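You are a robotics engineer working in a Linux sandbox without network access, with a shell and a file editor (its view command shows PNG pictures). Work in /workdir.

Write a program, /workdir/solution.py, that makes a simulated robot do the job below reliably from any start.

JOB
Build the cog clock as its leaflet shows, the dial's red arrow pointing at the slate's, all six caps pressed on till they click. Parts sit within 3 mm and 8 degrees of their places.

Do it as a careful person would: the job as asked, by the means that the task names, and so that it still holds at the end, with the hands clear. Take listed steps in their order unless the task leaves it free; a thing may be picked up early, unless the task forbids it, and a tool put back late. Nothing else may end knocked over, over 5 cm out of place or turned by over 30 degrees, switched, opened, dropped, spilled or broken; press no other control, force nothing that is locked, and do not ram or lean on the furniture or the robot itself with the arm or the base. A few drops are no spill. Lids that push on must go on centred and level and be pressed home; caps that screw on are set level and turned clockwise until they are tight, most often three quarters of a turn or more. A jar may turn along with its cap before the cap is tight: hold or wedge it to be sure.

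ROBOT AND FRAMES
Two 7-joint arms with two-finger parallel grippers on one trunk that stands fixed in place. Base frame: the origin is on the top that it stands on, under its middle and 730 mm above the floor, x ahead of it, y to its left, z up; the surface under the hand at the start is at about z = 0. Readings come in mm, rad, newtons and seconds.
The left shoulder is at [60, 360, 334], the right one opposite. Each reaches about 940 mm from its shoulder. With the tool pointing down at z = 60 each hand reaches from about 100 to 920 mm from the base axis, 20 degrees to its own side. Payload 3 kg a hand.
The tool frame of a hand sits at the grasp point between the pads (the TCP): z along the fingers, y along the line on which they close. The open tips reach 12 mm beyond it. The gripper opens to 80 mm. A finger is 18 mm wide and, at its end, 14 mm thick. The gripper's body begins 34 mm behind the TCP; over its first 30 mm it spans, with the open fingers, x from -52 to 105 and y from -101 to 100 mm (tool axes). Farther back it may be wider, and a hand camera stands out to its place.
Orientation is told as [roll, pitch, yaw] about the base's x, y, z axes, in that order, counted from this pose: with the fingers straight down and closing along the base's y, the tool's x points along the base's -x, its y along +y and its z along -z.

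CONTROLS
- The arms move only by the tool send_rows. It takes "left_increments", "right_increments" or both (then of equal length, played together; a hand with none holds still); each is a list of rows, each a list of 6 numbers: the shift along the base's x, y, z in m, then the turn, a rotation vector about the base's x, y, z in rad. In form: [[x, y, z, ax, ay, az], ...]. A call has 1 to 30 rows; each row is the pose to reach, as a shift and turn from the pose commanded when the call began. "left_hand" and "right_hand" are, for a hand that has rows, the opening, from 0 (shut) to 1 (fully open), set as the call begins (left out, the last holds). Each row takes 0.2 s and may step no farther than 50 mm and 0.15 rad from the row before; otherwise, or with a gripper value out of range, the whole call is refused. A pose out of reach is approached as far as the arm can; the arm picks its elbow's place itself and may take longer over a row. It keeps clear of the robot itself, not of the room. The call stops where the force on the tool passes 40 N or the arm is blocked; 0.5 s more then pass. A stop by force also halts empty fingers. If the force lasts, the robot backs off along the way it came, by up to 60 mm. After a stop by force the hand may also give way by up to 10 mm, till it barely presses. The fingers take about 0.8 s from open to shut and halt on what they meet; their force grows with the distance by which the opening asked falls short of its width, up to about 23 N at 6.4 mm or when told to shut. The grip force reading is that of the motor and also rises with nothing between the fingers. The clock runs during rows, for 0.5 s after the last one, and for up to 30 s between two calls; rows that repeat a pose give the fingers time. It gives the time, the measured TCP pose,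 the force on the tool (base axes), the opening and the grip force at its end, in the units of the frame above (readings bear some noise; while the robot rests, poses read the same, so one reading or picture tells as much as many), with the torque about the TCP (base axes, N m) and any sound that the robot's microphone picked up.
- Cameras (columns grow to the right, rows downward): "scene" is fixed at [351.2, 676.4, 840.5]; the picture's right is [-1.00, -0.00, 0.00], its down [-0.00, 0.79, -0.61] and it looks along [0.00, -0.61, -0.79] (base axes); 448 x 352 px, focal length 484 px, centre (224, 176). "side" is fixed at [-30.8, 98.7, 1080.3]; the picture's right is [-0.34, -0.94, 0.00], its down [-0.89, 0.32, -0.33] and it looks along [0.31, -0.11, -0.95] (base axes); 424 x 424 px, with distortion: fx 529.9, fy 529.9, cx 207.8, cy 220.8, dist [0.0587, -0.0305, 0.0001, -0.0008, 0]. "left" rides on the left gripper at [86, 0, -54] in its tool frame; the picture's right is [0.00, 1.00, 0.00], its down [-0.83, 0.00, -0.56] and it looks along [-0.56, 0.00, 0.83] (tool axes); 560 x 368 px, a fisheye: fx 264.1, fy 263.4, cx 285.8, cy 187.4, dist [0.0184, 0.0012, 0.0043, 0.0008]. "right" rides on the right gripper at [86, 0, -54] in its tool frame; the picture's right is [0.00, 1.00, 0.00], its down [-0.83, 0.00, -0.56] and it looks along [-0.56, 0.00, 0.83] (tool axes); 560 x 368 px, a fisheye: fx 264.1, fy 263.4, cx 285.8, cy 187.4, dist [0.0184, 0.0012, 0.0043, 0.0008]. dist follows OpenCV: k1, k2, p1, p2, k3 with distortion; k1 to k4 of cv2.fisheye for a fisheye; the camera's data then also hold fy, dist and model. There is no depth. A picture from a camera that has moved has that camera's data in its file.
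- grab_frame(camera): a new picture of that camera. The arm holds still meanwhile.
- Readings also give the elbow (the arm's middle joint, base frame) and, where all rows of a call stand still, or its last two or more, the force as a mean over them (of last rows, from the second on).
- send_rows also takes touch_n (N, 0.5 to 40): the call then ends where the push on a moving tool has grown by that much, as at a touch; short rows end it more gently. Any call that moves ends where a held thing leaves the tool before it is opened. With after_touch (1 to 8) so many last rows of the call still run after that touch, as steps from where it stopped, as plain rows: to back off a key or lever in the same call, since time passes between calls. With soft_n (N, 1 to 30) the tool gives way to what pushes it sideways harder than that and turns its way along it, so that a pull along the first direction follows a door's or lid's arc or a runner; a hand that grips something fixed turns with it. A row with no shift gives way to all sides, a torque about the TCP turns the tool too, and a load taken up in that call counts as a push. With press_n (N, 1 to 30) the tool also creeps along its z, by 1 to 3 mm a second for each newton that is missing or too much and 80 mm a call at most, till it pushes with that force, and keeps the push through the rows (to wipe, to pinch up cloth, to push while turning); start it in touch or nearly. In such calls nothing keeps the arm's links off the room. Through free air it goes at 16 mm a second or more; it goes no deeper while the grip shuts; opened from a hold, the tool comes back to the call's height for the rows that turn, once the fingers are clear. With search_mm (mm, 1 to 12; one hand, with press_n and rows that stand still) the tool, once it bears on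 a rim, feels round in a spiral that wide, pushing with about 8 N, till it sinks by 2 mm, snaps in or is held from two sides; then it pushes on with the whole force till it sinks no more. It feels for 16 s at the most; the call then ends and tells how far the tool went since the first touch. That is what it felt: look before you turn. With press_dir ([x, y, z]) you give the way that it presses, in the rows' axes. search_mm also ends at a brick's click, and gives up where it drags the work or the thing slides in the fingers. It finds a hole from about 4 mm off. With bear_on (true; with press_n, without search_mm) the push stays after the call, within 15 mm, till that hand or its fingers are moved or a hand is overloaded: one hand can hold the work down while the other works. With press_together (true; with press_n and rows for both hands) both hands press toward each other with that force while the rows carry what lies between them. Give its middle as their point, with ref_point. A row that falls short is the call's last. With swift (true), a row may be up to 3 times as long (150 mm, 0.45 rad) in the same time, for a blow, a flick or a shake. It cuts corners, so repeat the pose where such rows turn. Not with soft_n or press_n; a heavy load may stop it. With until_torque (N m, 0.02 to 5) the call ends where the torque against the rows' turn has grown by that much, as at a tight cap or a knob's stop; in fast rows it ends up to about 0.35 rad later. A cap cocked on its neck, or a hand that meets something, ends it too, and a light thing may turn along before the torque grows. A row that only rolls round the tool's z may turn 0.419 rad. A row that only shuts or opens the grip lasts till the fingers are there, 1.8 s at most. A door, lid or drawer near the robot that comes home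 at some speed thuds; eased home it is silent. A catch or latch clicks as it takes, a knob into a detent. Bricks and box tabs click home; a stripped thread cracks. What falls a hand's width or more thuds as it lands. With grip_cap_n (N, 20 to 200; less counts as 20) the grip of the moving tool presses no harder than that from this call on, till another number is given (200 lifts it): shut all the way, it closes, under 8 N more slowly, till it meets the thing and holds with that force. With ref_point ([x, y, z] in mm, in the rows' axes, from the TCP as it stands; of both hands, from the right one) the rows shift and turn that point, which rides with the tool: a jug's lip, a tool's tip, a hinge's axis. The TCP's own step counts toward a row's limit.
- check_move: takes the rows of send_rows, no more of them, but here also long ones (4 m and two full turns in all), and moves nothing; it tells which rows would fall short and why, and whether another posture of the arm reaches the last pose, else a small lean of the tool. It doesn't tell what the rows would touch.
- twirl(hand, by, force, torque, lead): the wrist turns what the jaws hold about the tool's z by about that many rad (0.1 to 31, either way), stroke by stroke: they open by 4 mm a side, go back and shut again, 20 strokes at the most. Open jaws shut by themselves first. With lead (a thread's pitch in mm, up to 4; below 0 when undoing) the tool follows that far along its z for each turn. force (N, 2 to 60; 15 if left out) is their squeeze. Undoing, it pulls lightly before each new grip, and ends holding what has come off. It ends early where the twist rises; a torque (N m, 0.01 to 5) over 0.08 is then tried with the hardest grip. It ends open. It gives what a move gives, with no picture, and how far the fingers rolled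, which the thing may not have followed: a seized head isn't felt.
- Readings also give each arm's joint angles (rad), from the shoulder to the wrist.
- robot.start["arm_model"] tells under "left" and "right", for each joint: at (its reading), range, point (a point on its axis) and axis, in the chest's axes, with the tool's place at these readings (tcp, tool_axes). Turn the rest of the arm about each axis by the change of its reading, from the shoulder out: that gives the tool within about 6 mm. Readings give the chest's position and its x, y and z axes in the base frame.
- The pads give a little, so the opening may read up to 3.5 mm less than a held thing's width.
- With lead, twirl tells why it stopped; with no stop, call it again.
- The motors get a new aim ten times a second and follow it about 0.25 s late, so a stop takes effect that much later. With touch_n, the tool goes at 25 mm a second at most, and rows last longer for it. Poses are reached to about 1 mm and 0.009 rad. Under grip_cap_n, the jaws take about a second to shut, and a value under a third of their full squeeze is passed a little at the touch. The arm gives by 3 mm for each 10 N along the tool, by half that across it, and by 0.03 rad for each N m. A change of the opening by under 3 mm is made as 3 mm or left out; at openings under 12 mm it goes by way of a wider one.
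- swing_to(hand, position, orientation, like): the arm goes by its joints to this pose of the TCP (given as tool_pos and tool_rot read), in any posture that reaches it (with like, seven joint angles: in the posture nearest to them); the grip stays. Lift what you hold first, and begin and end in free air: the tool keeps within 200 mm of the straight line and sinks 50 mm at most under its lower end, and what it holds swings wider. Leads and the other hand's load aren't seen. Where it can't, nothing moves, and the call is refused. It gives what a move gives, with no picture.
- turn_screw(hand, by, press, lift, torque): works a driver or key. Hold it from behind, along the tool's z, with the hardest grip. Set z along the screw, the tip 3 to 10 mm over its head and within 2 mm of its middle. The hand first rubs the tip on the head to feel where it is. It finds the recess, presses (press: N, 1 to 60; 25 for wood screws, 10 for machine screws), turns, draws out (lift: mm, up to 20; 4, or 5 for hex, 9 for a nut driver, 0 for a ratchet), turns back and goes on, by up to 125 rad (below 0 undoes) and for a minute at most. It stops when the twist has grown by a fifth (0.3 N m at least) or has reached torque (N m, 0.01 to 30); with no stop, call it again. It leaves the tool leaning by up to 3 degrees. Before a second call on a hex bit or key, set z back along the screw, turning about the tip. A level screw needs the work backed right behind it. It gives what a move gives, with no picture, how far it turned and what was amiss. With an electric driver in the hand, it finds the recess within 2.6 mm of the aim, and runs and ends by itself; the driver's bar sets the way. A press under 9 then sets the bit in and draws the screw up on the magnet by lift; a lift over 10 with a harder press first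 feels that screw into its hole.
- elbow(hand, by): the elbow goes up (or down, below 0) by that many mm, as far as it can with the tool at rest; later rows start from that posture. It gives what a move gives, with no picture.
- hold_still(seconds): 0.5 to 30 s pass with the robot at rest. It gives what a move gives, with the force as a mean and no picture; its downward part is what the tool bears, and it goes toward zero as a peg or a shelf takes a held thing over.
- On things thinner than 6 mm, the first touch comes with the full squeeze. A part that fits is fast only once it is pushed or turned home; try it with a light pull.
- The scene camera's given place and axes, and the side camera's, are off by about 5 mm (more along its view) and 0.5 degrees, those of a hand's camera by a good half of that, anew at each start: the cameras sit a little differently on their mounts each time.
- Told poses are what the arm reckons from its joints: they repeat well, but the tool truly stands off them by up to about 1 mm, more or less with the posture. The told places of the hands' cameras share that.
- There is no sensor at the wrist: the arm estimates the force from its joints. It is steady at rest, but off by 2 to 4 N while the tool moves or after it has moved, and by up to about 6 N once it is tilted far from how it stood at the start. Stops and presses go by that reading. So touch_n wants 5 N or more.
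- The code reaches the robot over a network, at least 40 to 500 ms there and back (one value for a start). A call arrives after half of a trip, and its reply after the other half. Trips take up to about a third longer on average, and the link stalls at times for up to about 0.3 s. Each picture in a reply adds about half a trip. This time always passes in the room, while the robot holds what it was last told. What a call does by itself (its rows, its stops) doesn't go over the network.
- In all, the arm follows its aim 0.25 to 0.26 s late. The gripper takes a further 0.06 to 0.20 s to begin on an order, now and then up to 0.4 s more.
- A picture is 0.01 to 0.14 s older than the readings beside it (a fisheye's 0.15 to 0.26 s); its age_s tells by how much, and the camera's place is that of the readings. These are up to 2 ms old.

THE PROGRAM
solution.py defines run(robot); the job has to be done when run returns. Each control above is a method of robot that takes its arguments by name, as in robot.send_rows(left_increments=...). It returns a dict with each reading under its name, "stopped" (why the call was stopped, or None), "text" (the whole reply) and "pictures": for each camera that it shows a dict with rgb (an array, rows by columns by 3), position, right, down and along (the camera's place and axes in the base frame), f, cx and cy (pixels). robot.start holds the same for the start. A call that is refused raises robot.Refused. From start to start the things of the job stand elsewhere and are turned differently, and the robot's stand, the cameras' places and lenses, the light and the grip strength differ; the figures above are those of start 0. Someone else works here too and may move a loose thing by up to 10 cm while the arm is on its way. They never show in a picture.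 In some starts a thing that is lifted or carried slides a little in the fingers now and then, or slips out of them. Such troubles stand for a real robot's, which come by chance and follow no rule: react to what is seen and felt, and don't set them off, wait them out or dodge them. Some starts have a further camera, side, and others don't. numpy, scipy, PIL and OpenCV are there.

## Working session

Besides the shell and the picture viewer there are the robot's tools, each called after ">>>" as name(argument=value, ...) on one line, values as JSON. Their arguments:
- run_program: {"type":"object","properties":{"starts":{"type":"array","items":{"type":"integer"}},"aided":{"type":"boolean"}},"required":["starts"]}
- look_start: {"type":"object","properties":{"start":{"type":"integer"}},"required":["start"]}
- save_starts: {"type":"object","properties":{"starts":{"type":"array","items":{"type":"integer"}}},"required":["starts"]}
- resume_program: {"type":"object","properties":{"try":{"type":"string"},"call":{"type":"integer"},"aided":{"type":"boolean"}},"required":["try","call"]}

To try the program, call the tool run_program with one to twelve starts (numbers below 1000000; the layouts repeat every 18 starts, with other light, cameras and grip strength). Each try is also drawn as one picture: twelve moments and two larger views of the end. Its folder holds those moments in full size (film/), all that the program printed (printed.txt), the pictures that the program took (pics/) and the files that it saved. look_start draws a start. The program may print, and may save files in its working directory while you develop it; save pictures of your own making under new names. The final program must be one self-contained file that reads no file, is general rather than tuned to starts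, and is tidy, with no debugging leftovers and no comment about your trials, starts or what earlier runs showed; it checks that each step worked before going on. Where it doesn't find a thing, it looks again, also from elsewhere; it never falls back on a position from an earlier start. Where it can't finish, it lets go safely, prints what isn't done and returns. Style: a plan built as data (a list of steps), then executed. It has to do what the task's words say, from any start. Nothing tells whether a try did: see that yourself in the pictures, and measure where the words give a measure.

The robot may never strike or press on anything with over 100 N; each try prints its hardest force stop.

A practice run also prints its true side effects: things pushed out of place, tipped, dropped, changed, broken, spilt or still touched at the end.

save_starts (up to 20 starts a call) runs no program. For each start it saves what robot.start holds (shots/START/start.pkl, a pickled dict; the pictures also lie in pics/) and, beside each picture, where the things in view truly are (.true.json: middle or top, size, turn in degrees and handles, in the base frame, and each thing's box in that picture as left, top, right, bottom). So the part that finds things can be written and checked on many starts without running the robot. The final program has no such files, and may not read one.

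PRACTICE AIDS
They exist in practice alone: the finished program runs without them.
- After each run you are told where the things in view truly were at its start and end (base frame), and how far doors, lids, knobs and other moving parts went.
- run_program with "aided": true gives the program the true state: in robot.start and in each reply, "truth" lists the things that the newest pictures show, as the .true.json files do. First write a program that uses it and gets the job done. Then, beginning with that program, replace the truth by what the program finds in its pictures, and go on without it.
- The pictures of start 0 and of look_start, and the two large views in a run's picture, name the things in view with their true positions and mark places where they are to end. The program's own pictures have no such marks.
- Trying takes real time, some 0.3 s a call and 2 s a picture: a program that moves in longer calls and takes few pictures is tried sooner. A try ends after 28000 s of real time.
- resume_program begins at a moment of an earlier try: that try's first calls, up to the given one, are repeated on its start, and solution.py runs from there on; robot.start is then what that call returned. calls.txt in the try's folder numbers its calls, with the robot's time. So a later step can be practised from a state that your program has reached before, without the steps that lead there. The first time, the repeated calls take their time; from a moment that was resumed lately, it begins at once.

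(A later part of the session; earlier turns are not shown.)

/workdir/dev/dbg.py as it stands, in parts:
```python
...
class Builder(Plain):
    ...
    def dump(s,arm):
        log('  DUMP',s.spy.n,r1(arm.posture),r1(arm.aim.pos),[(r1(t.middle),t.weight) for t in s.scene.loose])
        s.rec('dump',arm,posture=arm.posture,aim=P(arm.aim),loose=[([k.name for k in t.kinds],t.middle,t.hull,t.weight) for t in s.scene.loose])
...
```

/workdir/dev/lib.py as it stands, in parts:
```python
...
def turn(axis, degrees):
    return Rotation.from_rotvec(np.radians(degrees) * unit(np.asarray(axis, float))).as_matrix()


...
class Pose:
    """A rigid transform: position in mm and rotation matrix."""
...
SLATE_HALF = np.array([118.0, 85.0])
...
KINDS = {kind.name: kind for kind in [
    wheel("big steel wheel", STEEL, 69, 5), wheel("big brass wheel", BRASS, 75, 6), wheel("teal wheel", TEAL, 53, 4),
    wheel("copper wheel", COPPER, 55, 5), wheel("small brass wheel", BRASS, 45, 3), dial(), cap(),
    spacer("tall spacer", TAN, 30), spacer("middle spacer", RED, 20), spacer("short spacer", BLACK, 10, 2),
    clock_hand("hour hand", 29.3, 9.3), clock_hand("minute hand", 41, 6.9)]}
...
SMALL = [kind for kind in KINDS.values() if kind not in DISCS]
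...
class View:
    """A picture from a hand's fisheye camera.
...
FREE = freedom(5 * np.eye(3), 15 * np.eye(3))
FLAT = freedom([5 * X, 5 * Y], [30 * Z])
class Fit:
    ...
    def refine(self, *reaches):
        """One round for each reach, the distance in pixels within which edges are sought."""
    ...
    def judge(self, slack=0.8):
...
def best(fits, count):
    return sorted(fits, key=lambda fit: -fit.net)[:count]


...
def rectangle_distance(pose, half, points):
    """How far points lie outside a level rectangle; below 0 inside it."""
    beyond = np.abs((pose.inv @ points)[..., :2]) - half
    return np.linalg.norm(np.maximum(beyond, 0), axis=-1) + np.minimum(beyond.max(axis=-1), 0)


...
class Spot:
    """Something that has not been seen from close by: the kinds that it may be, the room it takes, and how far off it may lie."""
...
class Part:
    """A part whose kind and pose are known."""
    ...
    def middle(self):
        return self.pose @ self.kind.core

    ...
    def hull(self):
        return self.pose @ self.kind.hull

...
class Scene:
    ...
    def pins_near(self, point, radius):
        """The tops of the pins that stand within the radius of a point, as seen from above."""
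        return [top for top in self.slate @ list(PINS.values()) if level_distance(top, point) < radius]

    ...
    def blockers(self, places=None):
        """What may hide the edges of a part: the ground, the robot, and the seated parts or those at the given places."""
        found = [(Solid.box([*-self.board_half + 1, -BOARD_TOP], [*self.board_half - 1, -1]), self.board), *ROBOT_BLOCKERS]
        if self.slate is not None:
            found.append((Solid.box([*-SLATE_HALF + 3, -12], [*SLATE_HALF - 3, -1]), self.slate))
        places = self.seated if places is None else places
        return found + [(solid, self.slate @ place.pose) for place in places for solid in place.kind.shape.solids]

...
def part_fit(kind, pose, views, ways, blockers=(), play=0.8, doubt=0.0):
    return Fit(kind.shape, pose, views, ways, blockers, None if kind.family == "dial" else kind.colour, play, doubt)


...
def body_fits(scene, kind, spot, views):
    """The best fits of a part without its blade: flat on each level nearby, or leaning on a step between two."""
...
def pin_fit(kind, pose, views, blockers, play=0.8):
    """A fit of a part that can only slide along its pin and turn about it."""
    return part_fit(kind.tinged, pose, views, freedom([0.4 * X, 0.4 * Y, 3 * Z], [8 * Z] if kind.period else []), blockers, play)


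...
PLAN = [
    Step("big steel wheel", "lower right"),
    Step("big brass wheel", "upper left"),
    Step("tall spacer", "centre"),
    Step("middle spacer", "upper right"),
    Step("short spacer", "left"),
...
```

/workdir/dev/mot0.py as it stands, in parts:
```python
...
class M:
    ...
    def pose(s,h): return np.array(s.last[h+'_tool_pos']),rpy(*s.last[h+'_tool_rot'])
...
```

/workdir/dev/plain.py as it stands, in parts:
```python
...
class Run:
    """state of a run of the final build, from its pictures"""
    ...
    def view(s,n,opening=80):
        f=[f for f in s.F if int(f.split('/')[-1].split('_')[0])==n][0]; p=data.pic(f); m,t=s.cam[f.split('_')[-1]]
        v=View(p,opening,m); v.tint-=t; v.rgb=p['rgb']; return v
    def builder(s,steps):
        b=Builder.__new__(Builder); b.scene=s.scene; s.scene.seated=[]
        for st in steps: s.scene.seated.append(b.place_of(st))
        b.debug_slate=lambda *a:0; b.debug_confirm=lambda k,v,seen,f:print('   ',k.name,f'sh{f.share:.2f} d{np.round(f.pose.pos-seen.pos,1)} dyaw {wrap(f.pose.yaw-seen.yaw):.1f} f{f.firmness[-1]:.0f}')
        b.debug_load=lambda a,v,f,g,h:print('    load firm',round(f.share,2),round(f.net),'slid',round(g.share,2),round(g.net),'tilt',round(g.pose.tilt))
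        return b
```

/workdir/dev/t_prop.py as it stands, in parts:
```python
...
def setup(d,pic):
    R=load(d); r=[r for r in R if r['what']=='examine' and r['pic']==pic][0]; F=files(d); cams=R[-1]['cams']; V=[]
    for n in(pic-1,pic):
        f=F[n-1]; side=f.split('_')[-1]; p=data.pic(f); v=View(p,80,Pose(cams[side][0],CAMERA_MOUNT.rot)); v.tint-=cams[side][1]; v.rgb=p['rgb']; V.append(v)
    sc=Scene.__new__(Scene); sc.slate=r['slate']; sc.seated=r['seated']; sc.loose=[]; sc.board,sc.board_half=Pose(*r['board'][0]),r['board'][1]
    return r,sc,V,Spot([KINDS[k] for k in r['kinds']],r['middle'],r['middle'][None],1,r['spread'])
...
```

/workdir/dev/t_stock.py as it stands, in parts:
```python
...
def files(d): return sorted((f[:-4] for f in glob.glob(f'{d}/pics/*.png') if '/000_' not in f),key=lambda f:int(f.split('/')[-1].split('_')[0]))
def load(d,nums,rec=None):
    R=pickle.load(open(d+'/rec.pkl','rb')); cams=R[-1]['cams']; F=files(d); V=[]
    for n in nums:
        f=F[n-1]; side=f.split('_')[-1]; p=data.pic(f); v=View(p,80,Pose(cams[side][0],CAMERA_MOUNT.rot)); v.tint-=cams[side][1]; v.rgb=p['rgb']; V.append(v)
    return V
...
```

View /workdir/view/a.png

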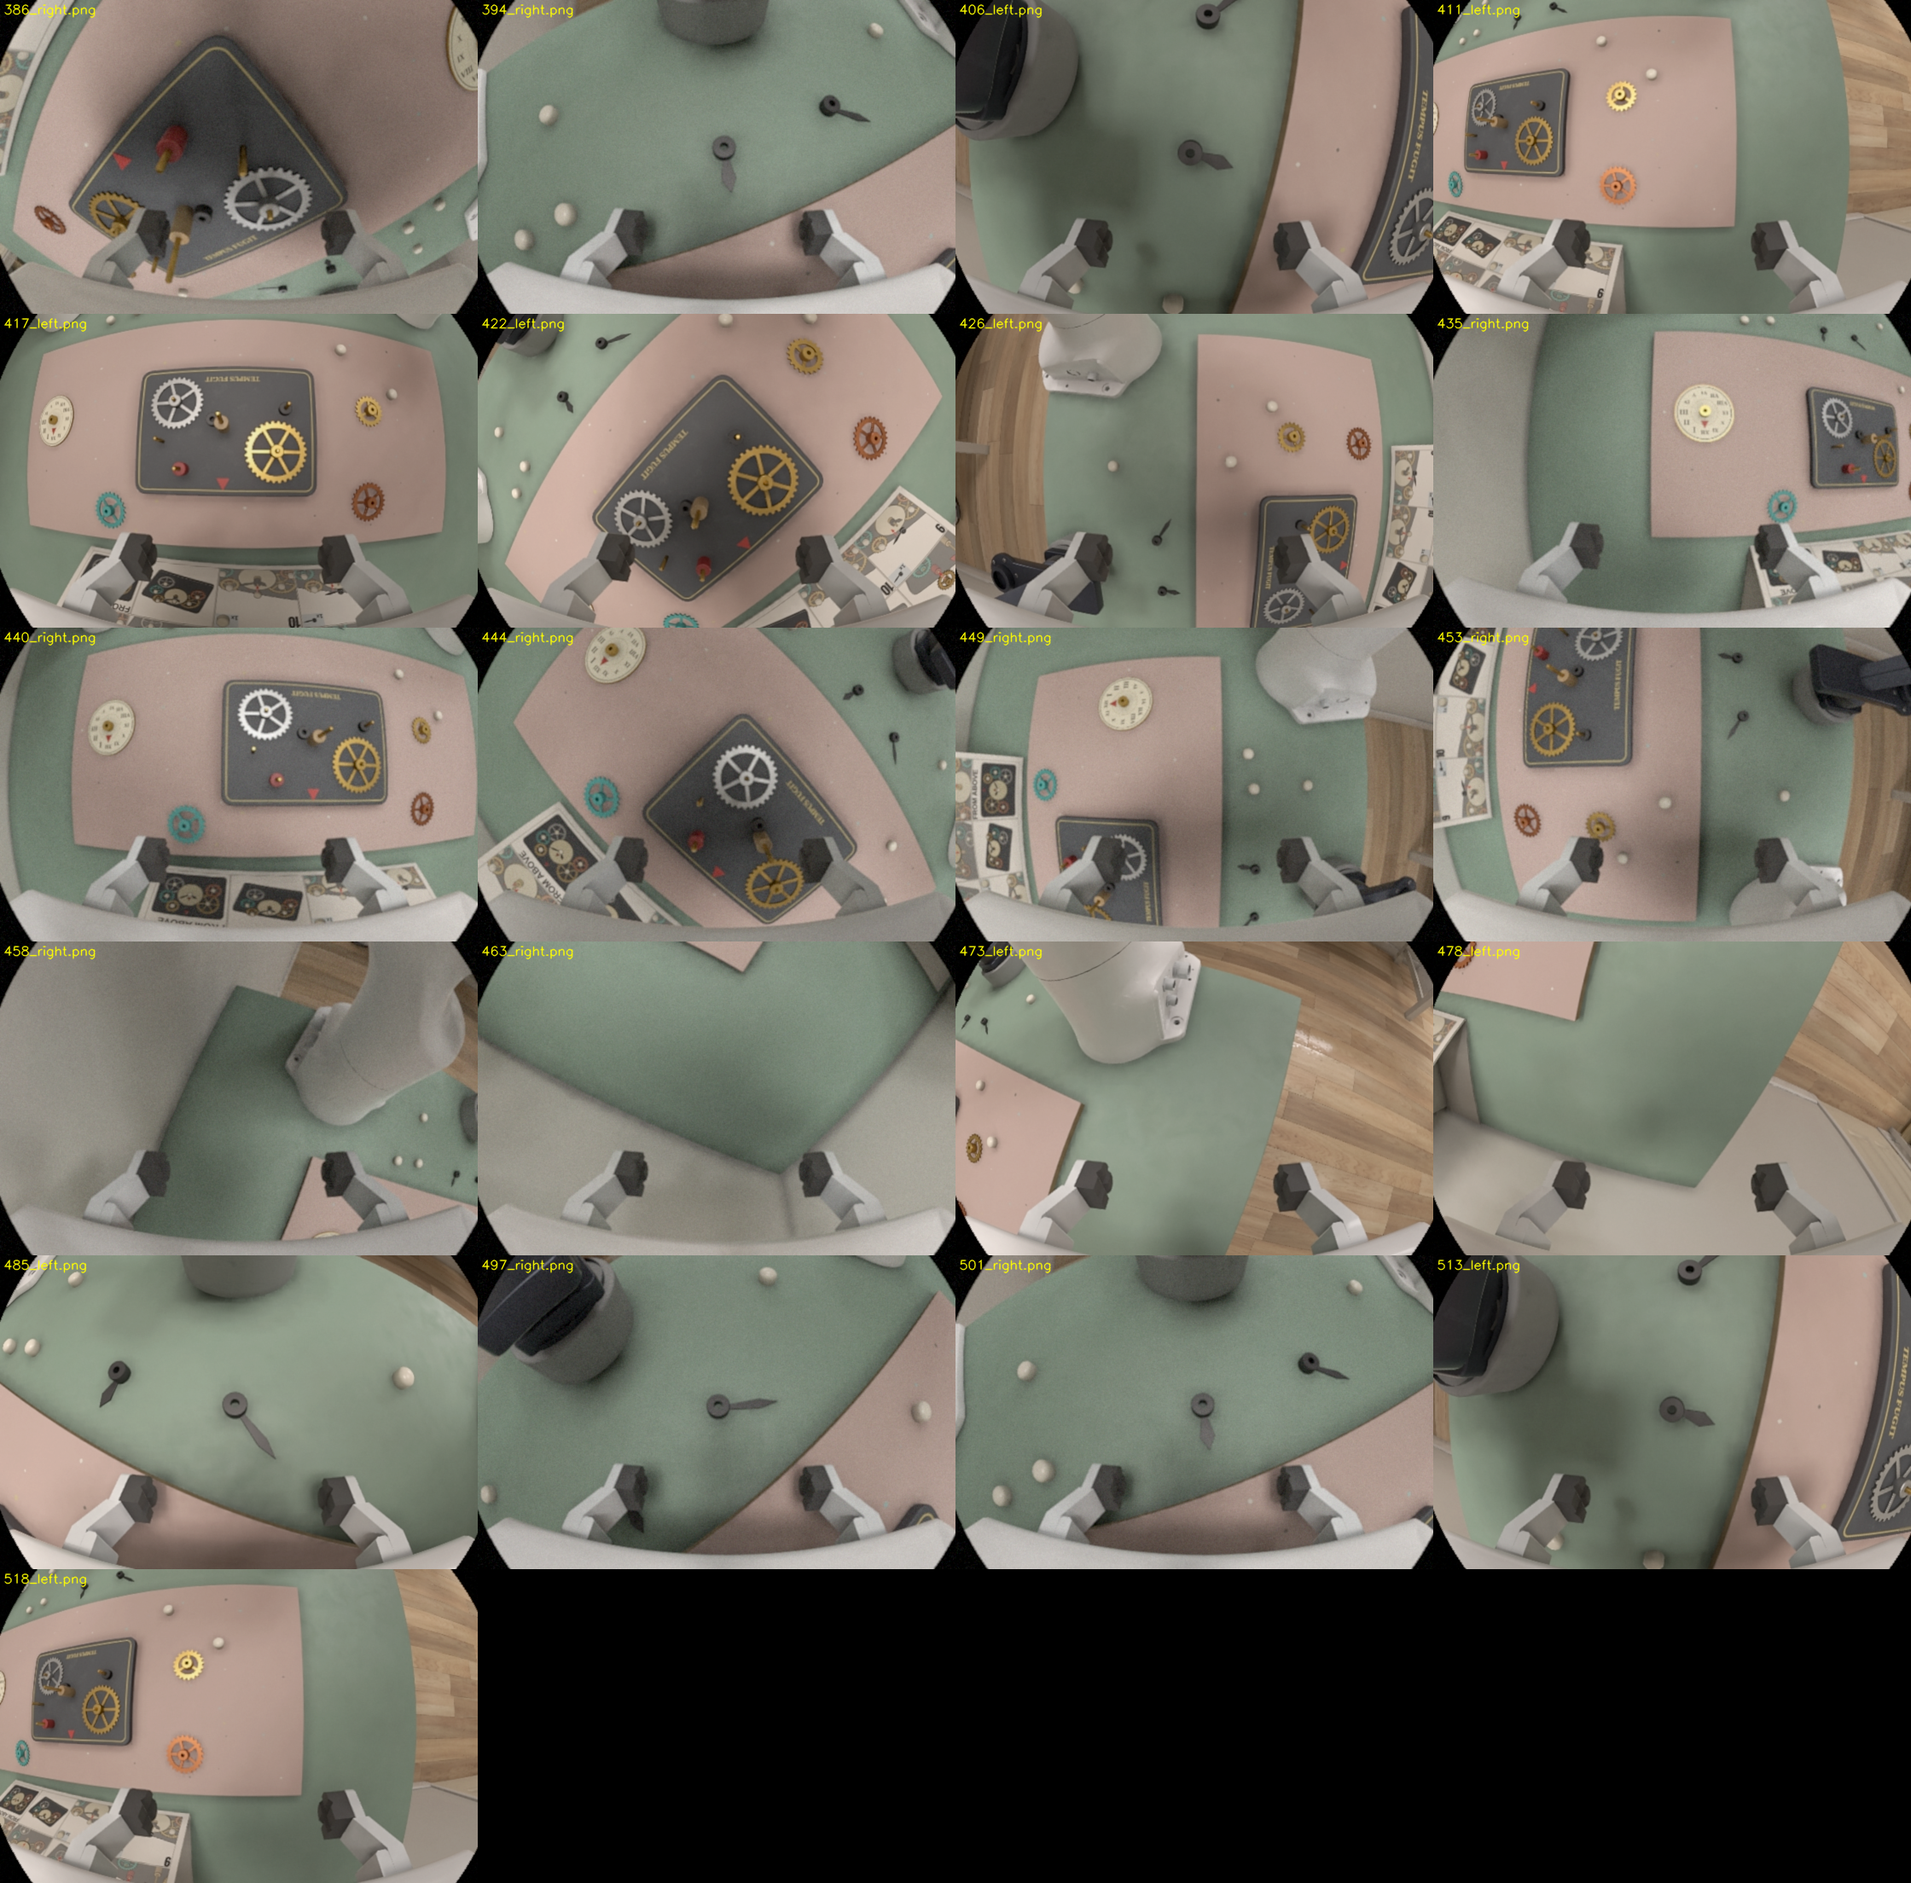

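```bash
cd /workdir/dev && cat > t_l.py <<'EOF'
from plain import *
import json
for name,a,b in [('074_start1603',560,2400)]:
    d='/workdir/runs/'+name
    out=[]
    for f in files(d):
        n=int(f.split('/')[-1].split('_')[0])
        if a<=n<=b:
            p=data.pic(f); v=View(p,80); t=v.tool
            if t.pos[2]<75: out.append(f"{n}{f.split('_')[-1][0]}:{(t@[0,0,40]).round().astype(int).tolist()}")
    print(' '.join(out))
EOF
python t_l.py
```

```text
588l:[475, 196, 32] 603l:[312, 233, 32] 606l:[316, 230, 23] 609l:[345, 189, 33] 623l:[249, 152, 33] 631l:[247, 143, 24] 638l:[87, 157, 12] 641l:[155, 124, 39] 648l:[155, 56, 12] 660r:[150, 33, 13] 682r:[159, -50, 13] 695l:[141, -60, 20] 707r:[165, -165, 12] 719l:[151, -162, 27] 732r:[171, -209, 12] 739r:[161, -197, 13] 746r:[341, -278, 33] 749r:[344, -274, 25] 756r:[145, -138, 39] 764r:[77, -170, 12] 772r:[519, -374, 32] 817r:[343, -84, 36] 849r:[346, -78, 35] 874r:[349, -79, 36] 1074l:[349, -52, 34] 1107r:[349, -80, 34] 1133r:[337, -78, 36] 1271l:[155, 57, 12] 1283r:[151, 35, 13] 1286r:[158, -50, 13] 1298l:[140, -60, 20] 1373l:[155, 57, 11] 1385r:[150, 34, 13] 1388r:[158, -50, 13] 1400l:[140, -60, 20] 1474l:[475, 196, 32] 1488l:[313, 234, 32] 1491l:[315, 230, 24] 1495l:[345, 189, 33] 1509l:[250, 151, 32] 1516l:[248, 143, 25] 1523l:[86, 157, 12] 1526l:[155, 123, 37] 1533l:[155, 56, 12] 1545r:[150, 34, 13] 1566r:[158, -50, 12] 1579l:[140, -61, 20] 1591r:[164, -165, 13] 1603l:[151, -162, 27] 1615r:[171, -209, 12] 1622r:[162, -197, 12] 1629r:[342, -278, 33] 1632r:[344, -273, 24] 1639r:[146, -137, 39] 1647r:[77, -170, 12] 1655r:[519, -372, 33] 1695r:[352, -80, 33] 1741r:[332, -38, 35] 1774l:[316, -62, 42] 1815r:[315, -64, 35] 2035r:[313, -80, 41] 2047r:[349, -139, 19] 2061l:[323, -85, 35] 2098r:[333, -82, 33] 2215r:[326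, -89, 35] 2247l:[344, -81, 37] 2279r:[314, -92, 36] 2307r:[344, -81, 36]
```

```bash
cd /workdir && sed -n 1,150p dev/src/30_vision.py; cat dev/recs.py; sed -n 1,78p dev/src/20_shapes.py
```

```text
# ---------------------------------------------------------------- pictures

CAMERA_MOUNT = Pose([86, 0, -54], np.c_[Y, [-0.8268, 0, -0.5625], [-0.5625, 0, 0.8268]])
PAD_CORNERS = np.array([[10.7, 8.2, 6.85], [10.1, 8.4, -6.95], [-5.6, 6.95, -7.65]])


def mirrored_boxes(low, high, opening):
    """A box on one finger, given from the pad's face outward, and its twin on the other finger."""
    low, high = np.add(low, Y * opening / 2), np.add(high, Y * opening / 2)
    return [(low, high), (np.array([low[0], -high[1], low[2]]), np.array([high[0], -low[1], high[2]]))]


def finger_boxes(opening):
    pieces = [([-9, 0, -6], [9, 14, 12]), ([-9, 5, -14], [9, 21, -6]),
              ([-10, 9, -22], [10, 26, -14]), ([-10.5, 3, -34], [10.5, 26.5, -22])]
    return [box for low, high in pieces for box in mirrored_boxes(low, high, opening)]


BODY_BOXES = [(np.array(low), np.array(high)) for low, high in [
    ([-19, -101, -46], [19, 101, -34]), ([-32, -104, -105], [32, 104, -46]), ([-52, -23, -88], [-28, 23, -45]),
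    ([20, -15, -105], [105, 15, -61]), ([78, -15, -82], [97, 15, -50]), ([-46, -46, -210], [46, 46, -105])]]


def sample(image, pixels, kind=cv2.INTER_LINEAR):
    pixels = np.ascontiguousarray(pixels, np.float32)
    grid = pixels if pixels.ndim == 3 else pixels[:, None]
    values = cv2.remap(image, grid, None, kind, borderMode=cv2.BORDER_REPLICATE)
    return values if pixels.ndim == 3 else values[:, 0]


class View:
    """A picture from a hand's fisheye camera.

    The mount is the camera's true place on the tool. Colours are kept as tint (log of red and of blue over
    green), which shadows hardly change, and as light (log of brightness).
    """

    def __init__(self, picture, opening, mount=CAMERA_MOUNT):
        axes = np.array([picture["right"], picture["down"], picture["along"]], float).T
        self.tool = Pose(picture["position"], Rotation.from_matrix(axes).as_matrix()) @ CAMERA_MOUNT.inv
        self.pose = self.tool @ mount
        self.opening, self.mask = opening, None
        self.focal = np.array([picture["f"], picture["fy"]])
        self.centre = np.array([picture["cx"], picture["cy"]])
        self.lens = np.r_[picture["dist"][::-1], 1]
        rgb = np.asarray(picture["rgb"], np.float32)
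        self.size = np.array(rgb.shape[1::-1])
        logs = np.log(cv2.GaussianBlur(rgb, (0, 0), 0.7) + 4)
        self.tint = np.dstack([logs[..., 0] - logs[..., 1], logs[..., 2] - logs[..., 1]])
        self.light = logs.mean(axis=2)
        self.slopes = self.colour_slopes(rgb)
        self.blockers = [(Solid.box(*box), self.tool) for box in finger_boxes(opening) + BODY_BOXES[:1]]

    @staticmethod
    def colour_slopes(rgb):
        """Gradients of brightness and of two colour contrasts, relative to the brightness around."""
        around = cv2.GaussianBlur(rgb, (0, 0), 6.0) + 14
        smooth = cv2.GaussianBlur(rgb, (0, 0), 0.6)
        mix = np.array([[1 / 3, 1 / 3, 1 / 3], [2, -2, 0], [0, -1.4, 1.4]], np.float32)
        return [(cv2.Scharr(smooth, -1, dx, 1 - dx, scale=1 / 32) / around) @ mix.T for dx in (1, 0)]

    def project(self, points):
        q = (np.asarray(points, float) - self.pose.pos) @ self.pose.rot
        r = np.hypot(q[..., 0], q[..., 1]) + 1e-9
        theta = np.arctan2(r, q[..., 2])
        return self.centre + self.focal * q[..., :2] * (theta * np.polyval(self.lens, theta ** 2) / r)[..., None]

    def rays(self, pixels):
        xy = (np.asarray(pixels, float) - self.centre) / self.focal
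        bent = np.linalg.norm(xy, axis=-1) + 1e-9
        theta = bent
        for _ in range(6):
            theta = bent / np.polyval(self.lens, theta ** 2)
        return np.concatenate([xy * (np.sin(theta) / bent)[..., None], np.cos(theta)[..., None]], -1) @ self.pose.rot.T

    def on_level(self, pixels, z):
        """Where the rays of these pixels meet the level plane at height z."""
        rays = self.rays(pixels)
        return self.pose.pos + rays * ((z - self.pose.pos[2]) / np.minimum(rays[..., 2], -1e-3))[..., None]

    @property
    def pixels(self):
        return np.dstack(np.meshgrid(np.arange(self.size[0]), np.arange(self.size[1])))

    def scale(self, point):
        """Pixels to the millimetre at a point."""
        return self.focal[0] / np.linalg.norm(point - self.pose.pos)

    def unhidden(self):
        """The pixels that show the top and not the robot."""
        if self.mask is None:
            coarse = self.pixels[2::4, 2::4]
            seen = self.sees(self.on_level(coarse.reshape(-1, 2), 2), ROBOT_BLOCKERS).reshape(coarse.shape[:2])
            self.mask = cv2.resize(cv2.erode(np.uint8(seen), np.ones((3, 3))), self.size) > 0
        return self.mask

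    def board_tint(self):
        """The tints seen where the middle of the work lies; most of these are the board's."""
        ground = self.on_level(self.pixels[::4, ::4], BOARD_TOP)
        middle = (np.abs(ground[..., 0] - 340) < 170) & (np.abs(ground[..., 1]) < 380)
        return self.tint[::4, ::4][self.unhidden()[::4, ::4] & middle]

    def in_frame(self, pixels, border=4):
        inside = np.all((pixels > border) & (pixels < self.size - 1 - border), axis=-1)
        return inside & (np.linalg.norm((pixels - self.centre) / self.focal, axis=-1) < 1.02)

    def sees(self, points, blockers=()):
        seen = self.in_frame(self.project(points))
        for solid, pose in [*self.blockers, *blockers]:
            back = pose.inv
            seen[seen] = ~solid.hides(back @ points[seen], back @ self.pose.pos)
        return seen


# ---------------------------------------------------------------- fitting a shape to pictures


class Trace:
    """The edges of a shape at a pose that one view should show."""

    STEP = 0.5

    def __init__(self, shape, pose, view, blockers, colour=None):
        eye = pose.inv @ view.pose.pos
        to_eye = unit(eye - shape.points)
        facing_a, facing_b = (shape.face_a * to_eye).sum(1), (shape.face_b * to_eye).sum(1)
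        paint = shape.style >= Shape.PAINT
        outline = ((facing_a > 0) != (facing_b > 0)) & ~paint
        crease = (shape.style == Shape.CREASE) & (np.minimum(facing_a, facing_b) > 0.1)
        keep = np.flatnonzero(outline | crease | (paint & (facing_a > 0.2)))
        for solid in shape.solids:
            keep = keep[~solid.hides(shape.points[keep], eye)]
        keep = keep[view.sees(pose @ shape.points[keep], blockers)]
        self.view, self.colour, self.count = view, colour, len(keep)
        self.style, self.outline, self.paint = shape.style[keep], outline[keep], paint[keep]
        self.firm = self.outline | self.paint
        across = unit(np.cross(to_eye[keep], shape.along[keep]))
        outward = shape.face_b[keep] + shape.face_a[keep] * ~self.paint[:, None]
        self.across = (across * np.where((across * outward).sum(1) < 0, -1, 1)[:, None]) @ pose.rot.T
        self.points = pose @ shape.points[keep]
        self.pixels = view.project(self.points)
        normal = view.project(self.points + self.across) - self.pixels
        self.scale, self.normal = np.linalg.norm(normal, axis=1), unit(normal)[:, None]
        self.length = np.linalg.norm(view.project(self.points + shape.along[keep] @ pose.rot.T) - self.pixels, axis=1)

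    def evidence(self, shifts, kind=cv2.INTER_CUBIC):
        """For each piece of edge and each shift in pixels: the strength of a like edge there, and the belief in it."""
        places, normal = self.pixels[:, None] + shifts, self.normal
        gx, gy = (sample(slope, places, kind) for slope in self.view.slopes)
        over, beside = gx * normal[..., :1] + gy * normal[..., 1:], gy * normal[..., :1] - gx * normal[..., 1:]
import sys,os; os.environ['OMP_NUM_THREADS']=os.environ['OPENBLAS_NUM_THREADS']='1'; sys.path.insert(0,'/workdir/dev')
import pickle,glob,numpy as np,lib,data
from lib import *
cv2.setNumThreads(1)
def files(d): return sorted((f[:-4] for f in glob.glob(f'{d}/pics/*.png') if '/000_' not in f),key=lambda f:int(f.split('/')[-1].split('_')[0]))
def load(d):
    R=pickle.load(open(d+'/rec.pkl','rb')); F=files(d)
    for r in R:
        r['file']=F[r['pic']-1] if r['pic']<=len(F) else None
        r['slate']=Pose(*r['slate']); r['seated']=[Part(KINDS[k],Pose(*p)) for k,p in r['seated']]
        r['load']=r['load'] and Part(KINDS[r['load'][0]],Pose(*r['load'][1])); r['step']=Step(*r['step']); r['dir']=d
        for k in('end','at'):
            if k in r: r[k]=Pose(*r[k])
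    return R
def view(r):
    p=data.pic(r['file']); v=View(p,r['opening'],Pose(r['mount'],CAMERA_MOUNT.rot)); v.tint-=r['tint']; v.rgb=p['rgb']; return v
class B(Builder):
    def __init__(s,r):
        s.scene=Scene.__new__(Scene); s.scene.slate=r['slate']; s.scene.seated=r['seated']; s.scene.loose=[]; s.scene.board=Pose([340,0,12]); s.scene.board_half=np.array([165.,370])
    def debug_slate(s,v,f): s.sf=f
    def debug_load(s,a,v,f,g): s.firm,s.slid=f,g
class A:
    def __init__(s,r): s.load=r['load']
# ---------------------------------------------------------------- shapes


class Solid:
    """A convex solid, as the planes that bound it."""

    def __init__(self, normals, points):
        self.normals = np.array(normals, float)
        self.offsets = np.einsum("ij,ij->i", self.normals, np.array(points, float))

    @classmethod
    def box(cls, low, high):
        return cls([-X, -Y, -Z, X, Y, Z], [low] * 3 + [high] * 3)

    def distance(self, points):
        return (points @ self.normals.T - self.offsets).max(axis=-1)

    def hides(self, points, eye, shrink=0.15):
        """Which of the points the solid hides from the eye."""
        start = points @ self.normals.T - self.offsets + shrink
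        rate = self.normals @ eye - self.offsets + shrink - start
        crossing = -start / np.where(np.abs(rate) < 1e-9, 1e-9, rate)
        enter = np.where(rate < 0, crossing, 0).max(axis=1)
        leave = np.where(rate < 0, 1, crossing).min(axis=1)
        return np.maximum(enter, 0) < np.minimum(leave, 1)


class Shape:
    """A rigid thing as short pieces of edge, each between two faces, and as convex solids."""

    SMOOTH, CREASE, PAINT, LIGHT_LINE, DARK_LINE = range(5)

    def __init__(self, spacing=2.0):
        self.spacing = spacing
        self.solids = []
        self.points, self.along, self.face_a, self.face_b = (np.zeros((0, 3)) for _ in range(4))
        self.style = np.zeros(0, int)

    def edge(self, start, end, face_a, face_b, style):
        """For paint, face_a is the surface's normal and face_b points to the darker side."""
        start, end = np.array(start, float), np.array(end, float)
        n = max(1, round(np.linalg.norm(end - start) / self.spacing))
        step = (end - start) / n
        self.points = np.vstack([self.points, start + np.outer(np.arange(n) + 0.5, step)])
        self.along = np.vstack([self.along, np.tile(step, (n, 1))])
        self.face_a = np.vstack([self.face_a, np.tile(face_a, (n, 1))])
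        self.face_b = np.vstack([self.face_b, np.tile(face_b, (n, 1))])
        self.style = np.r_[self.style, [style] * n]

    def stack(self, outline, layers, convex=True):
        """A body swept from an anticlockwise outline through layers of (scale, height)."""
        rings = np.array([np.c_[np.array(outline) * scale, [z] * len(outline)] for scale, z in layers])
        ahead = np.roll(rings, -1, axis=1)
        sides = unit(np.cross(ahead[:-1] - rings[:-1], rings[1:] - rings[:-1]))
        faces = np.concatenate([[[-Z] * len(outline)], sides, [[Z] * len(outline)]])

        def add(start, end, face_a, face_b):
            self.edge(start, end, face_a, face_b, self.CREASE if angle(face_a, face_b) > 50 else self.SMOOTH)

        for k, i in product(range(len(rings)), range(len(outline))):
            add(rings[k, i], ahead[k, i], faces[k, i], faces[k + 1, i])
            if k < len(sides):
                add(rings[k, i], rings[k + 1, i], sides[k, i - 1], sides[k, i])
        if convex:
            self.solids.append(Solid([-Z, Z, *sides.reshape(-1, 3)], [rings[0, 0], rings[-1, 0], *rings[:-1].reshape(-1, 3)]))
        return self

    def prism(self, outline, low, high, convex=True):
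        return self.stack(outline, [(1, low), (1, high)], convex)

    def paint(self, outline, z, normal=Z, style=PAINT):
        """A drawn line on a flat face, or the border of a patch or hole that is dark on the outline's left."""
        ring = np.c_[outline, [z] * len(outline)]
        for start, end in zip(ring, np.roll(ring, -1, axis=0)):
            self.edge(start, end, normal, unit(np.cross(Z, end - start)), style)
        return self
```

```bash
cd /workdir/dev && cat > t_dark.py <<'EOF'
from plain import *
from multiprocessing import Pool
R=Run('074_start1603'); b=R.builder(PLAN[:5]); sc=R.scene
sc.slate=Pose([364,-2,24],turn(Z,-90))
kind=KINDS['short spacer']; true=np.array([361,-18,29.])
N=[int(f.split('/')[-1].split('_')[0]) for f in R.F]
def aimed(n):
    v=R.view(n); t=v.tool
    for at in [(10,0,62),(60,0,80),(40,0,135)]:
        p=t@at
        if 22<p[2]<40 and rectangle_distance(sc.slate,SLATE_HALF,p)<10: return p
def one(o):
    a,c,p=o; V=[R.view(a),R.view(c)]; out=f'{a},{c} aim {p.round().astype(int).tolist()}'
    for name,mid,sp in [('aim',p,34),('true',true,6)]:
        spot=Spot([kind],mid,mid[None],1,sp); F=body_fits(sc,kind,spot,V)
        F+=[part_fit(kind,f.pose,V,FREE,f.blockers,doubt=0.05).refine(5,4,3,3,2,2).judge() for f in best(F,3)]
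        f=best(F,1)[0]; g=max(F,key=lambda f:f.share)
        out+=f' | {name} {Part(kind,f.pose).middle.round().astype(int).tolist()} t{f.pose.tilt:.0f} sh{f.share:.2f} n{f.net:.0f} (max sh {g.share:.2f})'
    return out
if __name__=='__main__':
    A={n:aimed(n) for n in N if n>370}
    O=[(a,c,A[a]) for a,c in zip(N,N[1:]) if a in A and A[a] is not None and A[c] is not None and np.linalg.norm(A[a]-A[c])<3]
    pickle.dump(O,open('/tmp/o1603.pkl','wb')); print(len(O))
    with Pool(2) as P:
        for s in P.imap(one,O): print(s,flush=True)
EOF
timeout 570 python t_dark.py
```

```text
42
379,386 aim [380, -82, 29] | aim [347, -59, 27] t141 sh0.36 n-19 (max sh 0.36) | true [355, -16, 29] t0 sh0.51 n47 (max sh 0.51)
786,793 aim [418, -89, 29] | aim [437, -112, 19] t142 sh0.35 n-0 (max sh 0.37) | true [355, -15, 29] t0 sh0.51 n45 (max sh 0.52)
800,808 aim [362, -87, 30] | aim [344, -60, 21] t82 sh0.58 n13 (max sh 0.58) | true [356, -16, 29] t0 sh0.52 n52 (max sh 0.52)
832,839 aim [345, -78, 35] | aim [345, -77, 32] t90 sh0.40 n-4 (max sh 0.41) | true [356, -16, 29] t0 sh0.47 n39 (max sh 0.49)
858,865 aim [345, -78, 35] | aim [330, -64, 29] t0 sh0.30 n6 (max sh 0.37) | true [356, -16, 29] t0 sh0.52 n50 (max sh 0.55)
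963,970 aim [420, 80, 31] | aim [440, 105, 20] t134 sh0.43 n-1 (max sh 0.43) | true [358, -14, 32] t94 sh0.21 n-11 (max sh 0.21)
977,984 aim [365, 79, 31] | aim [341, 73, 29] t0 sh0.46 n29 (max sh 0.47) | true [356, -17, 28] t1 sh0.58 n30 (max sh 0.58)
992,999 aim [309, 80, 29] | aim [341, 73, 29] t0 sh0.47 n22 (max sh 0.52) | true [356, -17, 29] t0 sh0.61 n53 (max sh 0.68)
1009,1016 aim [340, 72, 38] | aim [341, 73, 28] t3 sh0.47 n12 (max sh 0.47) | true [355, -17, 29] t0 sh0.55 n46 (max sh 0.57)
1023,1030 aim [365, 23, 29] | aim [351, 58, 32] t90 sh0.11 n-61 (max sh 0.16) | true [355, -17, 29] t0 sh0.44 n26 (max sh 0.47)
1038,1045 aim [307, 24, 29] | aim [293, 5, 16] t74 sh0.00 n5 (max sh 0.41) | true [356, -17, 29] t0 sh0.45 n25 (max sh 0.45)
1052,1059 aim [420, 23, 28] | aim [386, -11, 17] t0 sh0.00 n0 (max sh 0.32) | true [355, -16, 29] t0 sh0.45 n11 (max sh 0.49)
1062,1069 aim [363, -32, 28] | aim [356, -16, 29] t0 sh0.39 n9 (max sh 0.40) | true [356, -16, 29] t0 sh0.39 n9 (max sh 0.40)
1086,1093 aim [347, -54, 34] | aim [331, -64, 32] t0 sh0.31 n-9 (max sh 0.37) | true [356, -16, 29] t0 sh0.37 n8 (max sh 0.38)
1116,1123 aim [346, -79, 35] | aim [330, -64, 29] t0 sh0.36 n9 (max sh 0.36) | true [356, -16, 29] t0 sh0.48 n37 (max sh 0.48)
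1222,1229 aim [420, -32, 29] | aim [386, -66, 17] t0 sh0.00 n0 (max sh 0.33) | true [355, -16, 29] t0 sh0.42 n23 (max sh 0.44)
1236,1243 aim [308, -32, 28] | aim [308, -64, 20] t98 sh0.68 n15 (max sh 0.68) | true [356, -17, 29] t0 sh0.44 n33 (max sh 0.47)
1246,1253 aim [338, -78, 35] | aim [330, -65, 29] t0 sh0.18 n-4 (max sh 0.39) | true [356, -17, 29] t0 sh0.31 n-12 (max sh 0.34)
1256,1264 aim [308, -88, 31] | aim [338, -75, 20] t90 sh0.64 n12 (max sh 0.66) | true [356, -17, 29] t0 sh0.52 n44 (max sh 0.56)
1669,1676 aim [418, -89, 29] | aim [437, -112, 19] t141 sh0.33 n-1 (max sh 0.36) | true [355, -15, 29] t0 sh0.51 n46 (max sh 0.53)
1683,1690 aim [363, -88, 29] | aim [344, -60, 21] t81 sh0.59 n15 (max sh 0.59) | true [356, -16, 29] t0 sh0.55 n55 (max sh 0.55)
1710,1717 aim [347, -78, 35] | aim [330, -64, 29] t0 sh0.35 n9 (max sh 0.37) | true [356, -16, 29] t0 sh0.47 n34 (max sh 0.47)
1724,1732 aim [362, -32, 29] | aim [330, -64, 32] t0 sh0.28 n-7 (max sh 0.39) | true [355, -15, 29] t0 sh0.28 n-21 (max sh 0.30)
1752,1759 aim [335, -45, 35] | aim [362, -19, 29] t0 sh0.40 n12 (max sh 0.41) | true [362, -19, 29] t0 sh0.40 n14 (max sh 0.40)
1783,1790 aim [307, -88, 32] | aim [339, -85, 20] t92 sh0.71 n13 (max sh 0.71) | true [362, -19, 29] t0 sh0.50 n58 (max sh 0.56)
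1793,1801 aim [317, -62, 34] | aim [330, -64, 29] t0 sh0.18 n-6 (max sh 0.38) | true [362, -19, 29] t0 sh0.46 n33 (max sh 0.49)
1901,1909 aim [421, 80, 31] | aim [435, 46, 18] t96 sh0.44 n6 (max sh 0.44) | true [361, -18, 32] t90 sh0.28 n-4 (max sh 0.31)
1916,1923 aim [365, 79, 31] | aim [341, 72, 29] t0 sh0.47 n26 (max sh 0.50) | true [361, -20, 29] t0 sh0.63 n35 (max sh 0.63)
1930,1937 aim [309, 80, 29] | aim [288, 102, 17] t57 sh0.58 n25 (max sh 0.58) | true [361, -20, 29] t0 sh0.61 n35 (max sh 0.61)
1947,1954 aim [340, 71, 35] | aim [341, 72, 29] t6 sh0.45 n12 (max sh 0.45) | true [361, -20, 29] t0 sh0.50 n29 (max sh 0.52)
1961,1968 aim [364, 23, 29] | aim [350, -12, 35] t90 sh0.15 n-43 (max sh 0.15) | true [361, -20, 29] t0 sh0.49 n16 (max sh 0.52)
1975,1982 aim [308, 24, 28] | aim [294, 30, 16] t65 sh0.66 n13 (max sh 0.66) | true [362, -20, 29] t0 sh0.58 n56 (max sh 0.60)
1989,1997 aim [420, 23, 28] | aim [386, -11, 17] t0 sh0.00 n0 (max sh 0.32) | true [361, -20, 29] t0 sh0.45 n23 (max sh 0.47)
2004,2011 aim [309, -31, 29] | aim [331, -52, 20] t90 sh0.57 n9 (max sh 0.60) | true [362, -20, 29] t0 sh0.49 n36 (max sh 0.49)
2014,2021 aim [310, -61, 35] | aim [338, -86, 19] t95 sh0.48 n8 (max sh 0.53) | true [362, -20, 29] t0 sh0.48 n38 (max sh 0.49)
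2044,2047 aim [313, -79, 36] | aim [315, -59, 30] t91 sh0.40 n-7 (max sh 0.40) | true [362, -18, 29] t0 sh0.51 n41 (max sh 0.51)
2076,2083 aim [322, -84, 34] | aim [331, -65, 32] t0 sh0.35 n-1 (max sh 0.38) | true [362, -20, 29] t0 sh0.35 n-4 (max sh 0.40)
2179,2186 aim [419, -33, 28] | aim [385, -67, 17] t0 sh0.00 n0 (max sh 0.36) | true [361, -19, 29] t0 sh0.47 n41 (max sh 0.48)
2193,2200 aim [334, -81, 36] | aim [330, -65, 29] t0 sh0.24 n1 (max sh 0.41) | true [362, -20, 29] t0 sh0.44 n28 (max sh 0.48)
2226,2233 aim [325, -88, 36] | aim [345, -80, 19] t96 sh0.77 n16 (max sh 0.77) | true [361, -19, 29] t0 sh0.45 n24 (max sh 0.45)
2258,2265 aim [338, -81, 34] | aim [330, -65, 29] t0 sh0.23 n-1 (max sh 0.36) | true [362, -20, 29] t0 sh0.48 n30 (max sh 0.48)
2290,2297 aim [319, -86, 35] | aim [345, -60, 32] t0 sh0.29 n-18 (max sh 0.34) | true [361, -19, 29] t0 sh0.48 n35 (max sh 0.48)
```

```bash
cd /workdir/dev && cat > t_dark2.py <<'EOF'
from t_prop import *
import os
def one(o):
    d,pic=o
    r,sc,V,spot=setup(d,pic); kind=KINDS[r['found'][0]]; pose=Pose(*r['found'][1]); p=Part(kind,pose)
    onpin=bool(sc.pins_near(p.middle,4))
    f=(pin_fit(kind,pose,V,sc.blockers()) if onpin else part_fit(kind,pose,V,FLAT,sc.blockers())).refine(3,2,2).judge()
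    T=[t for t in r['truth'] if kind.name in t['name']]
    e=min((np.linalg.norm(pose@((kind.hull.min(0)+kind.hull.max(0))/2)-t['centre']) for t in T),default=None)
    L=open(d+'/log.txt').read().split('\n'); i=[i for i,l in enumerate(L) if l.startswith(' examine') and f' p{pic} ' in l][0]
    nxt=next((l.strip()[:46] for l in L[i+1:] if 'TROUBLE' in l or l.startswith(' take') and 'hub' in l or 'examine' in l or 'FAILED' in l),'')
    return f.net,f"{d[14:]} p{pic} {kind.name} z{p.middle[2]:.0f} t{pose.tilt:.0f} pin{int(onpin)} sh{f.share:.2f} n{f.net:.0f} err {e and round(e)} | {nxt}"
if __name__=='__main__':
    O=[]
    for d in sorted(glob.glob('/workdir/runs/0[4-9]*')):
        if not os.path.exists(d+'/rec.pkl'): continue
        try: R=pickle.load(open(d+'/rec.pkl','rb'))
        except Exception: continue
        O+=[(d,r['pic']) for r in R if r['what']=='examine' and r.get('found') and 'cams' in r and rectangle_distance(Pose(*r['slate']),SLATE_HALF,r['found'][1][0])<5 and KINDS[r['found'][0]] in SMALL]
    with Pool(2) as P:
        for _,s in sorted(P.map(one,O)): print(s)
EOF
timeout 570 python t_dark2.py | cut -c1-150
```

```text
063_start1 p198 hour hand z32 t73 pin0 sh0.24 n-48 err None | TROUBLE the hour hand does not show where it w
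063_start1 p191 hour hand z32 t94 pin0 sh0.19 n-36 err None | TROUBLE the fingers did not close squarely on 
063_start1 p110 hour hand z34 t74 pin0 sh0.30 n-34 err None | TROUBLE the hour hand does not show where it w
062_start1113 p37 short spacer z32 t90 pin0 sh0.35 n5 err None | take 293 short spacer 23 ('left', 14.7, 'hub',
065_start10 p37 short spacer z29 t0 pin1 sh0.46 n36 err None | take 284 short spacer 50 ('right', 14.6, 'hub'
065_start10 p92 minute hand z79 t0 pin1 sh0.44 n37 err None | take 810 minute hand 72 ('right', 13.7, 'hub',
065_start9 p92 hour hand z70 t0 pin1 sh0.48 n48 err None | take 828 hour hand 72 ('left', 14.0, 'hub', [0
065_start7 p38 short spacer z31 t4 pin1 sh0.50 n48 err None | take 291 short spacer 51 ('right', 14.5, 'hub'
065_start9 p109 cap z92 t0 pin1 sh0.61 n55 err None | take 975 cap 96 ('right', 15.1, 'hub', [-0.1, 
065_start9 p55 cap z44 t0 pin1 sh0.64 n57 err None | take 471 cap 96 ('left', 15.1, 'hub', [-0.3, -
065_start7 p58 cap z43 t0 pin1 sh0.68 n64 err None | take 463 cap 96 ('left', 15.0, 'hub', [-0.2, -
065_start9 p37 short spacer z30 t5 pin1 sh0.57 n70 err None | take 312 short spacer 48 ('left', 14.8, 'hub',
065_start10 p57 cap z44 t0 pin1 sh0.74 n80 err None | take 466 cap 96 ('right', 15.0, 'hub', [0.4, -
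065_start7 p88 hour hand z70 t0 pin1 sh0.55 n82 err None | take 742 hour hand 72 ('left', 13.8, 'hub', [0
062_start1130 p100 cap z43 t0 pin1 sh0.76 n83 err None | take 806 cap 96 ('left', 15.4, 'hub', [0.1, -0
065_start9 p99 minute hand z79 t0 pin1 sh0.52 n84 err None | take 886 minute hand 72 ('left', 14.0, 'hub', 
065_start10 p109 cap z92 t0 pin1 sh0.74 n89 err None | take 968 cap 96 ('right', 14.8, 'hub', [-0.5, 
064_start2 p45 minute hand z79 t0 pin1 sh0.57 n90 err None | take 357 minute hand 264 ('right', 13.9, 'hub'
065_start9 p24 tall spacer z39 t0 pin1 sh0.68 n91 err None | take 190 tall spacer 96 ('right', 14.8, 'hub',
065_start7 p95 minute hand z78 t0 pin1 sh0.54 n98 err None | take 800 minute hand 72 ('left', 14.0, 'hub', 
065_start10 p24 tall spacer z39 t0 pin1 sh0.67 n104 err None | take 174 tall spacer 96 ('left', 14.7, 'hub', 
065_start10 p83 hour hand z70 t0 pin1 sh0.60 n104 err None | take 720 hour hand 72 ('right', 13.9, 'hub', [
065_start9 p64 cap z54 t0 pin1 sh0.85 n106 err None | take 559 cap 96 ('left', 14.8, 'hub', [-0.5, 0
065_start7 p67 cap z55 t0 pin1 sh0.87 n109 err None | take 547 cap 96 ('right', 15.0, 'hub', [-0.0, 
065_start10 p66 cap z54 t0 pin1 sh0.89 n116 err None | take 561 cap 96 ('right', 15.0, 'hub', [0.6, 0
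065_start7 p27 tall spacer z39 t0 pin1 sh0.73 n123 err None | take 202 tall spacer 96 ('left', 15.2, 'hub', 
065_start8 p27 tall spacer z42 t0 pin1 sh0.78 n148 err None | take 216 tall spacer 96 ('right', 14.7, 'hub',
062_start1009 p29 middle spacer z34 t0 pin0 sh0.84 n158 err None | take 219 middle spacer 96 ('right', 15.0, 'hub
```

```bash
cd /workdir/dev && sed -e "s/ and rectangle_distance(Pose(\*r\['slate'\]),SLATE_HALF,r\['found'\]\[1\]\[0\])<5 and KINDS\[r\['found'\]\[0\]\] in SMALL//" -e "s/for _,s in sorted(P.map(one,O)): print(s)/S=sorted(P.map(one,O)); print(len(S)); [print(s) for n,s in S if n<27]/" -e "s/z{p.middle\[2\]:.0f}/{p.middle.round().astype(int).tolist()}/" t_dark2.py > t_dark3.py && timeout 570 python t_dark3.py | cut -c1-160
```

```text
1171
063_start1 p198 hour hand [437, 8, 32] t73 pin0 sh0.24 n-48 err None | TROUBLE the hour hand does not show where it w
063_start1 p191 hour hand [308, 15, 32] t94 pin0 sh0.19 n-36 err None | TROUBLE the fingers did not close squarely on 
063_start1 p110 hour hand [296, 4, 34] t74 pin0 sh0.30 n-34 err None | TROUBLE the hour hand does not show where it w
067_start1485 p118 cap [158, -300, 21] t74 pin0 sh0.28 n-21 err 271 | examine 1052 p120 [139.5, -279.3, 31.3] 14 -> 
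067_start1503 p275 cap [155, -298, 21] t79 pin0 sh0.32 n-14 err 266 | TROUBLE the fingers met something on their way
050_start489 p24 tall spacer [388, 448, 15] t0 pin0 sh0.39 n-2 err None | TROUBLE the tall spacer does not show where it
067_start1428 p190 cap [125, -350, 8] t88 pin0 sh0.37 n-0 err 300 | examine 1362 p192 [529.2, -207.3, 5.0] 10 -> N
072_start1503 p120 cap [143, -319, 20] t94 pin0 sh0.39 n0 err 289 | FAILED no hand can get at the cap
062_start1113 p37 short spacer [453, 74, 32] t90 pin0 sh0.35 n5 err None | take 293 short spacer 23 ('left', 14.7, 'hub',
067_start1466 p88 cap [201, -118, 18] t0 pin0 sh0.42 n5 err 68 | TROUBLE the cap does not show where it was
072_start1503 p117 cap [158, -312, 20] t90 pin0 sh0.43 n6 err 276 | TROUBLE the fingers did not close squarely on 
067_start1503 p244 cap [155, -298, 20] t87 pin0 sh0.48 n18 err 266 | TROUBLE the cap does not show where it was
067_start1503 p174 hour hand [364, -283, 20] t90 pin0 sh0.40 n19 err 1 | TROUBLE the hour hand does not show where it w
062_start1130 p50 short spacer [330, 155, 20] t89 pin0 sh0.48 n21 err None | take 414 short spacer 24 ('left', 14.8, 'hub',
067_start1503 p177 hour hand [365, -283, 20] t90 pin0 sh0.41 n22 err 1 | take 1660 hour hand 6 ('left', 14.1, 'hub', [-
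062_start1071 p112 hour hand [364, 196, 20] t90 pin0 sh0.46 n23 err None | take 1404 hour hand 6 ('right', 13.8, 'hub', [
062_start1130 p47 short spacer [176, 209, 8] t90 pin0 sh0.47 n23 err None | take 389 short spacer 210 ('left', 15.0, 'hub'
073_start9 p11 cap [155, -299, 18] t0 pin0 sh0.54 n27 err None | examine 110 p13 [259.4, -276.6, 17.0] 10 -> ('
073_start1071 p11 cap [156, -300, 18] t0 pin0 sh0.54 n27 err None | examine 142 p13 [260.4, -279.4, 17.0] 10 -> ('
```

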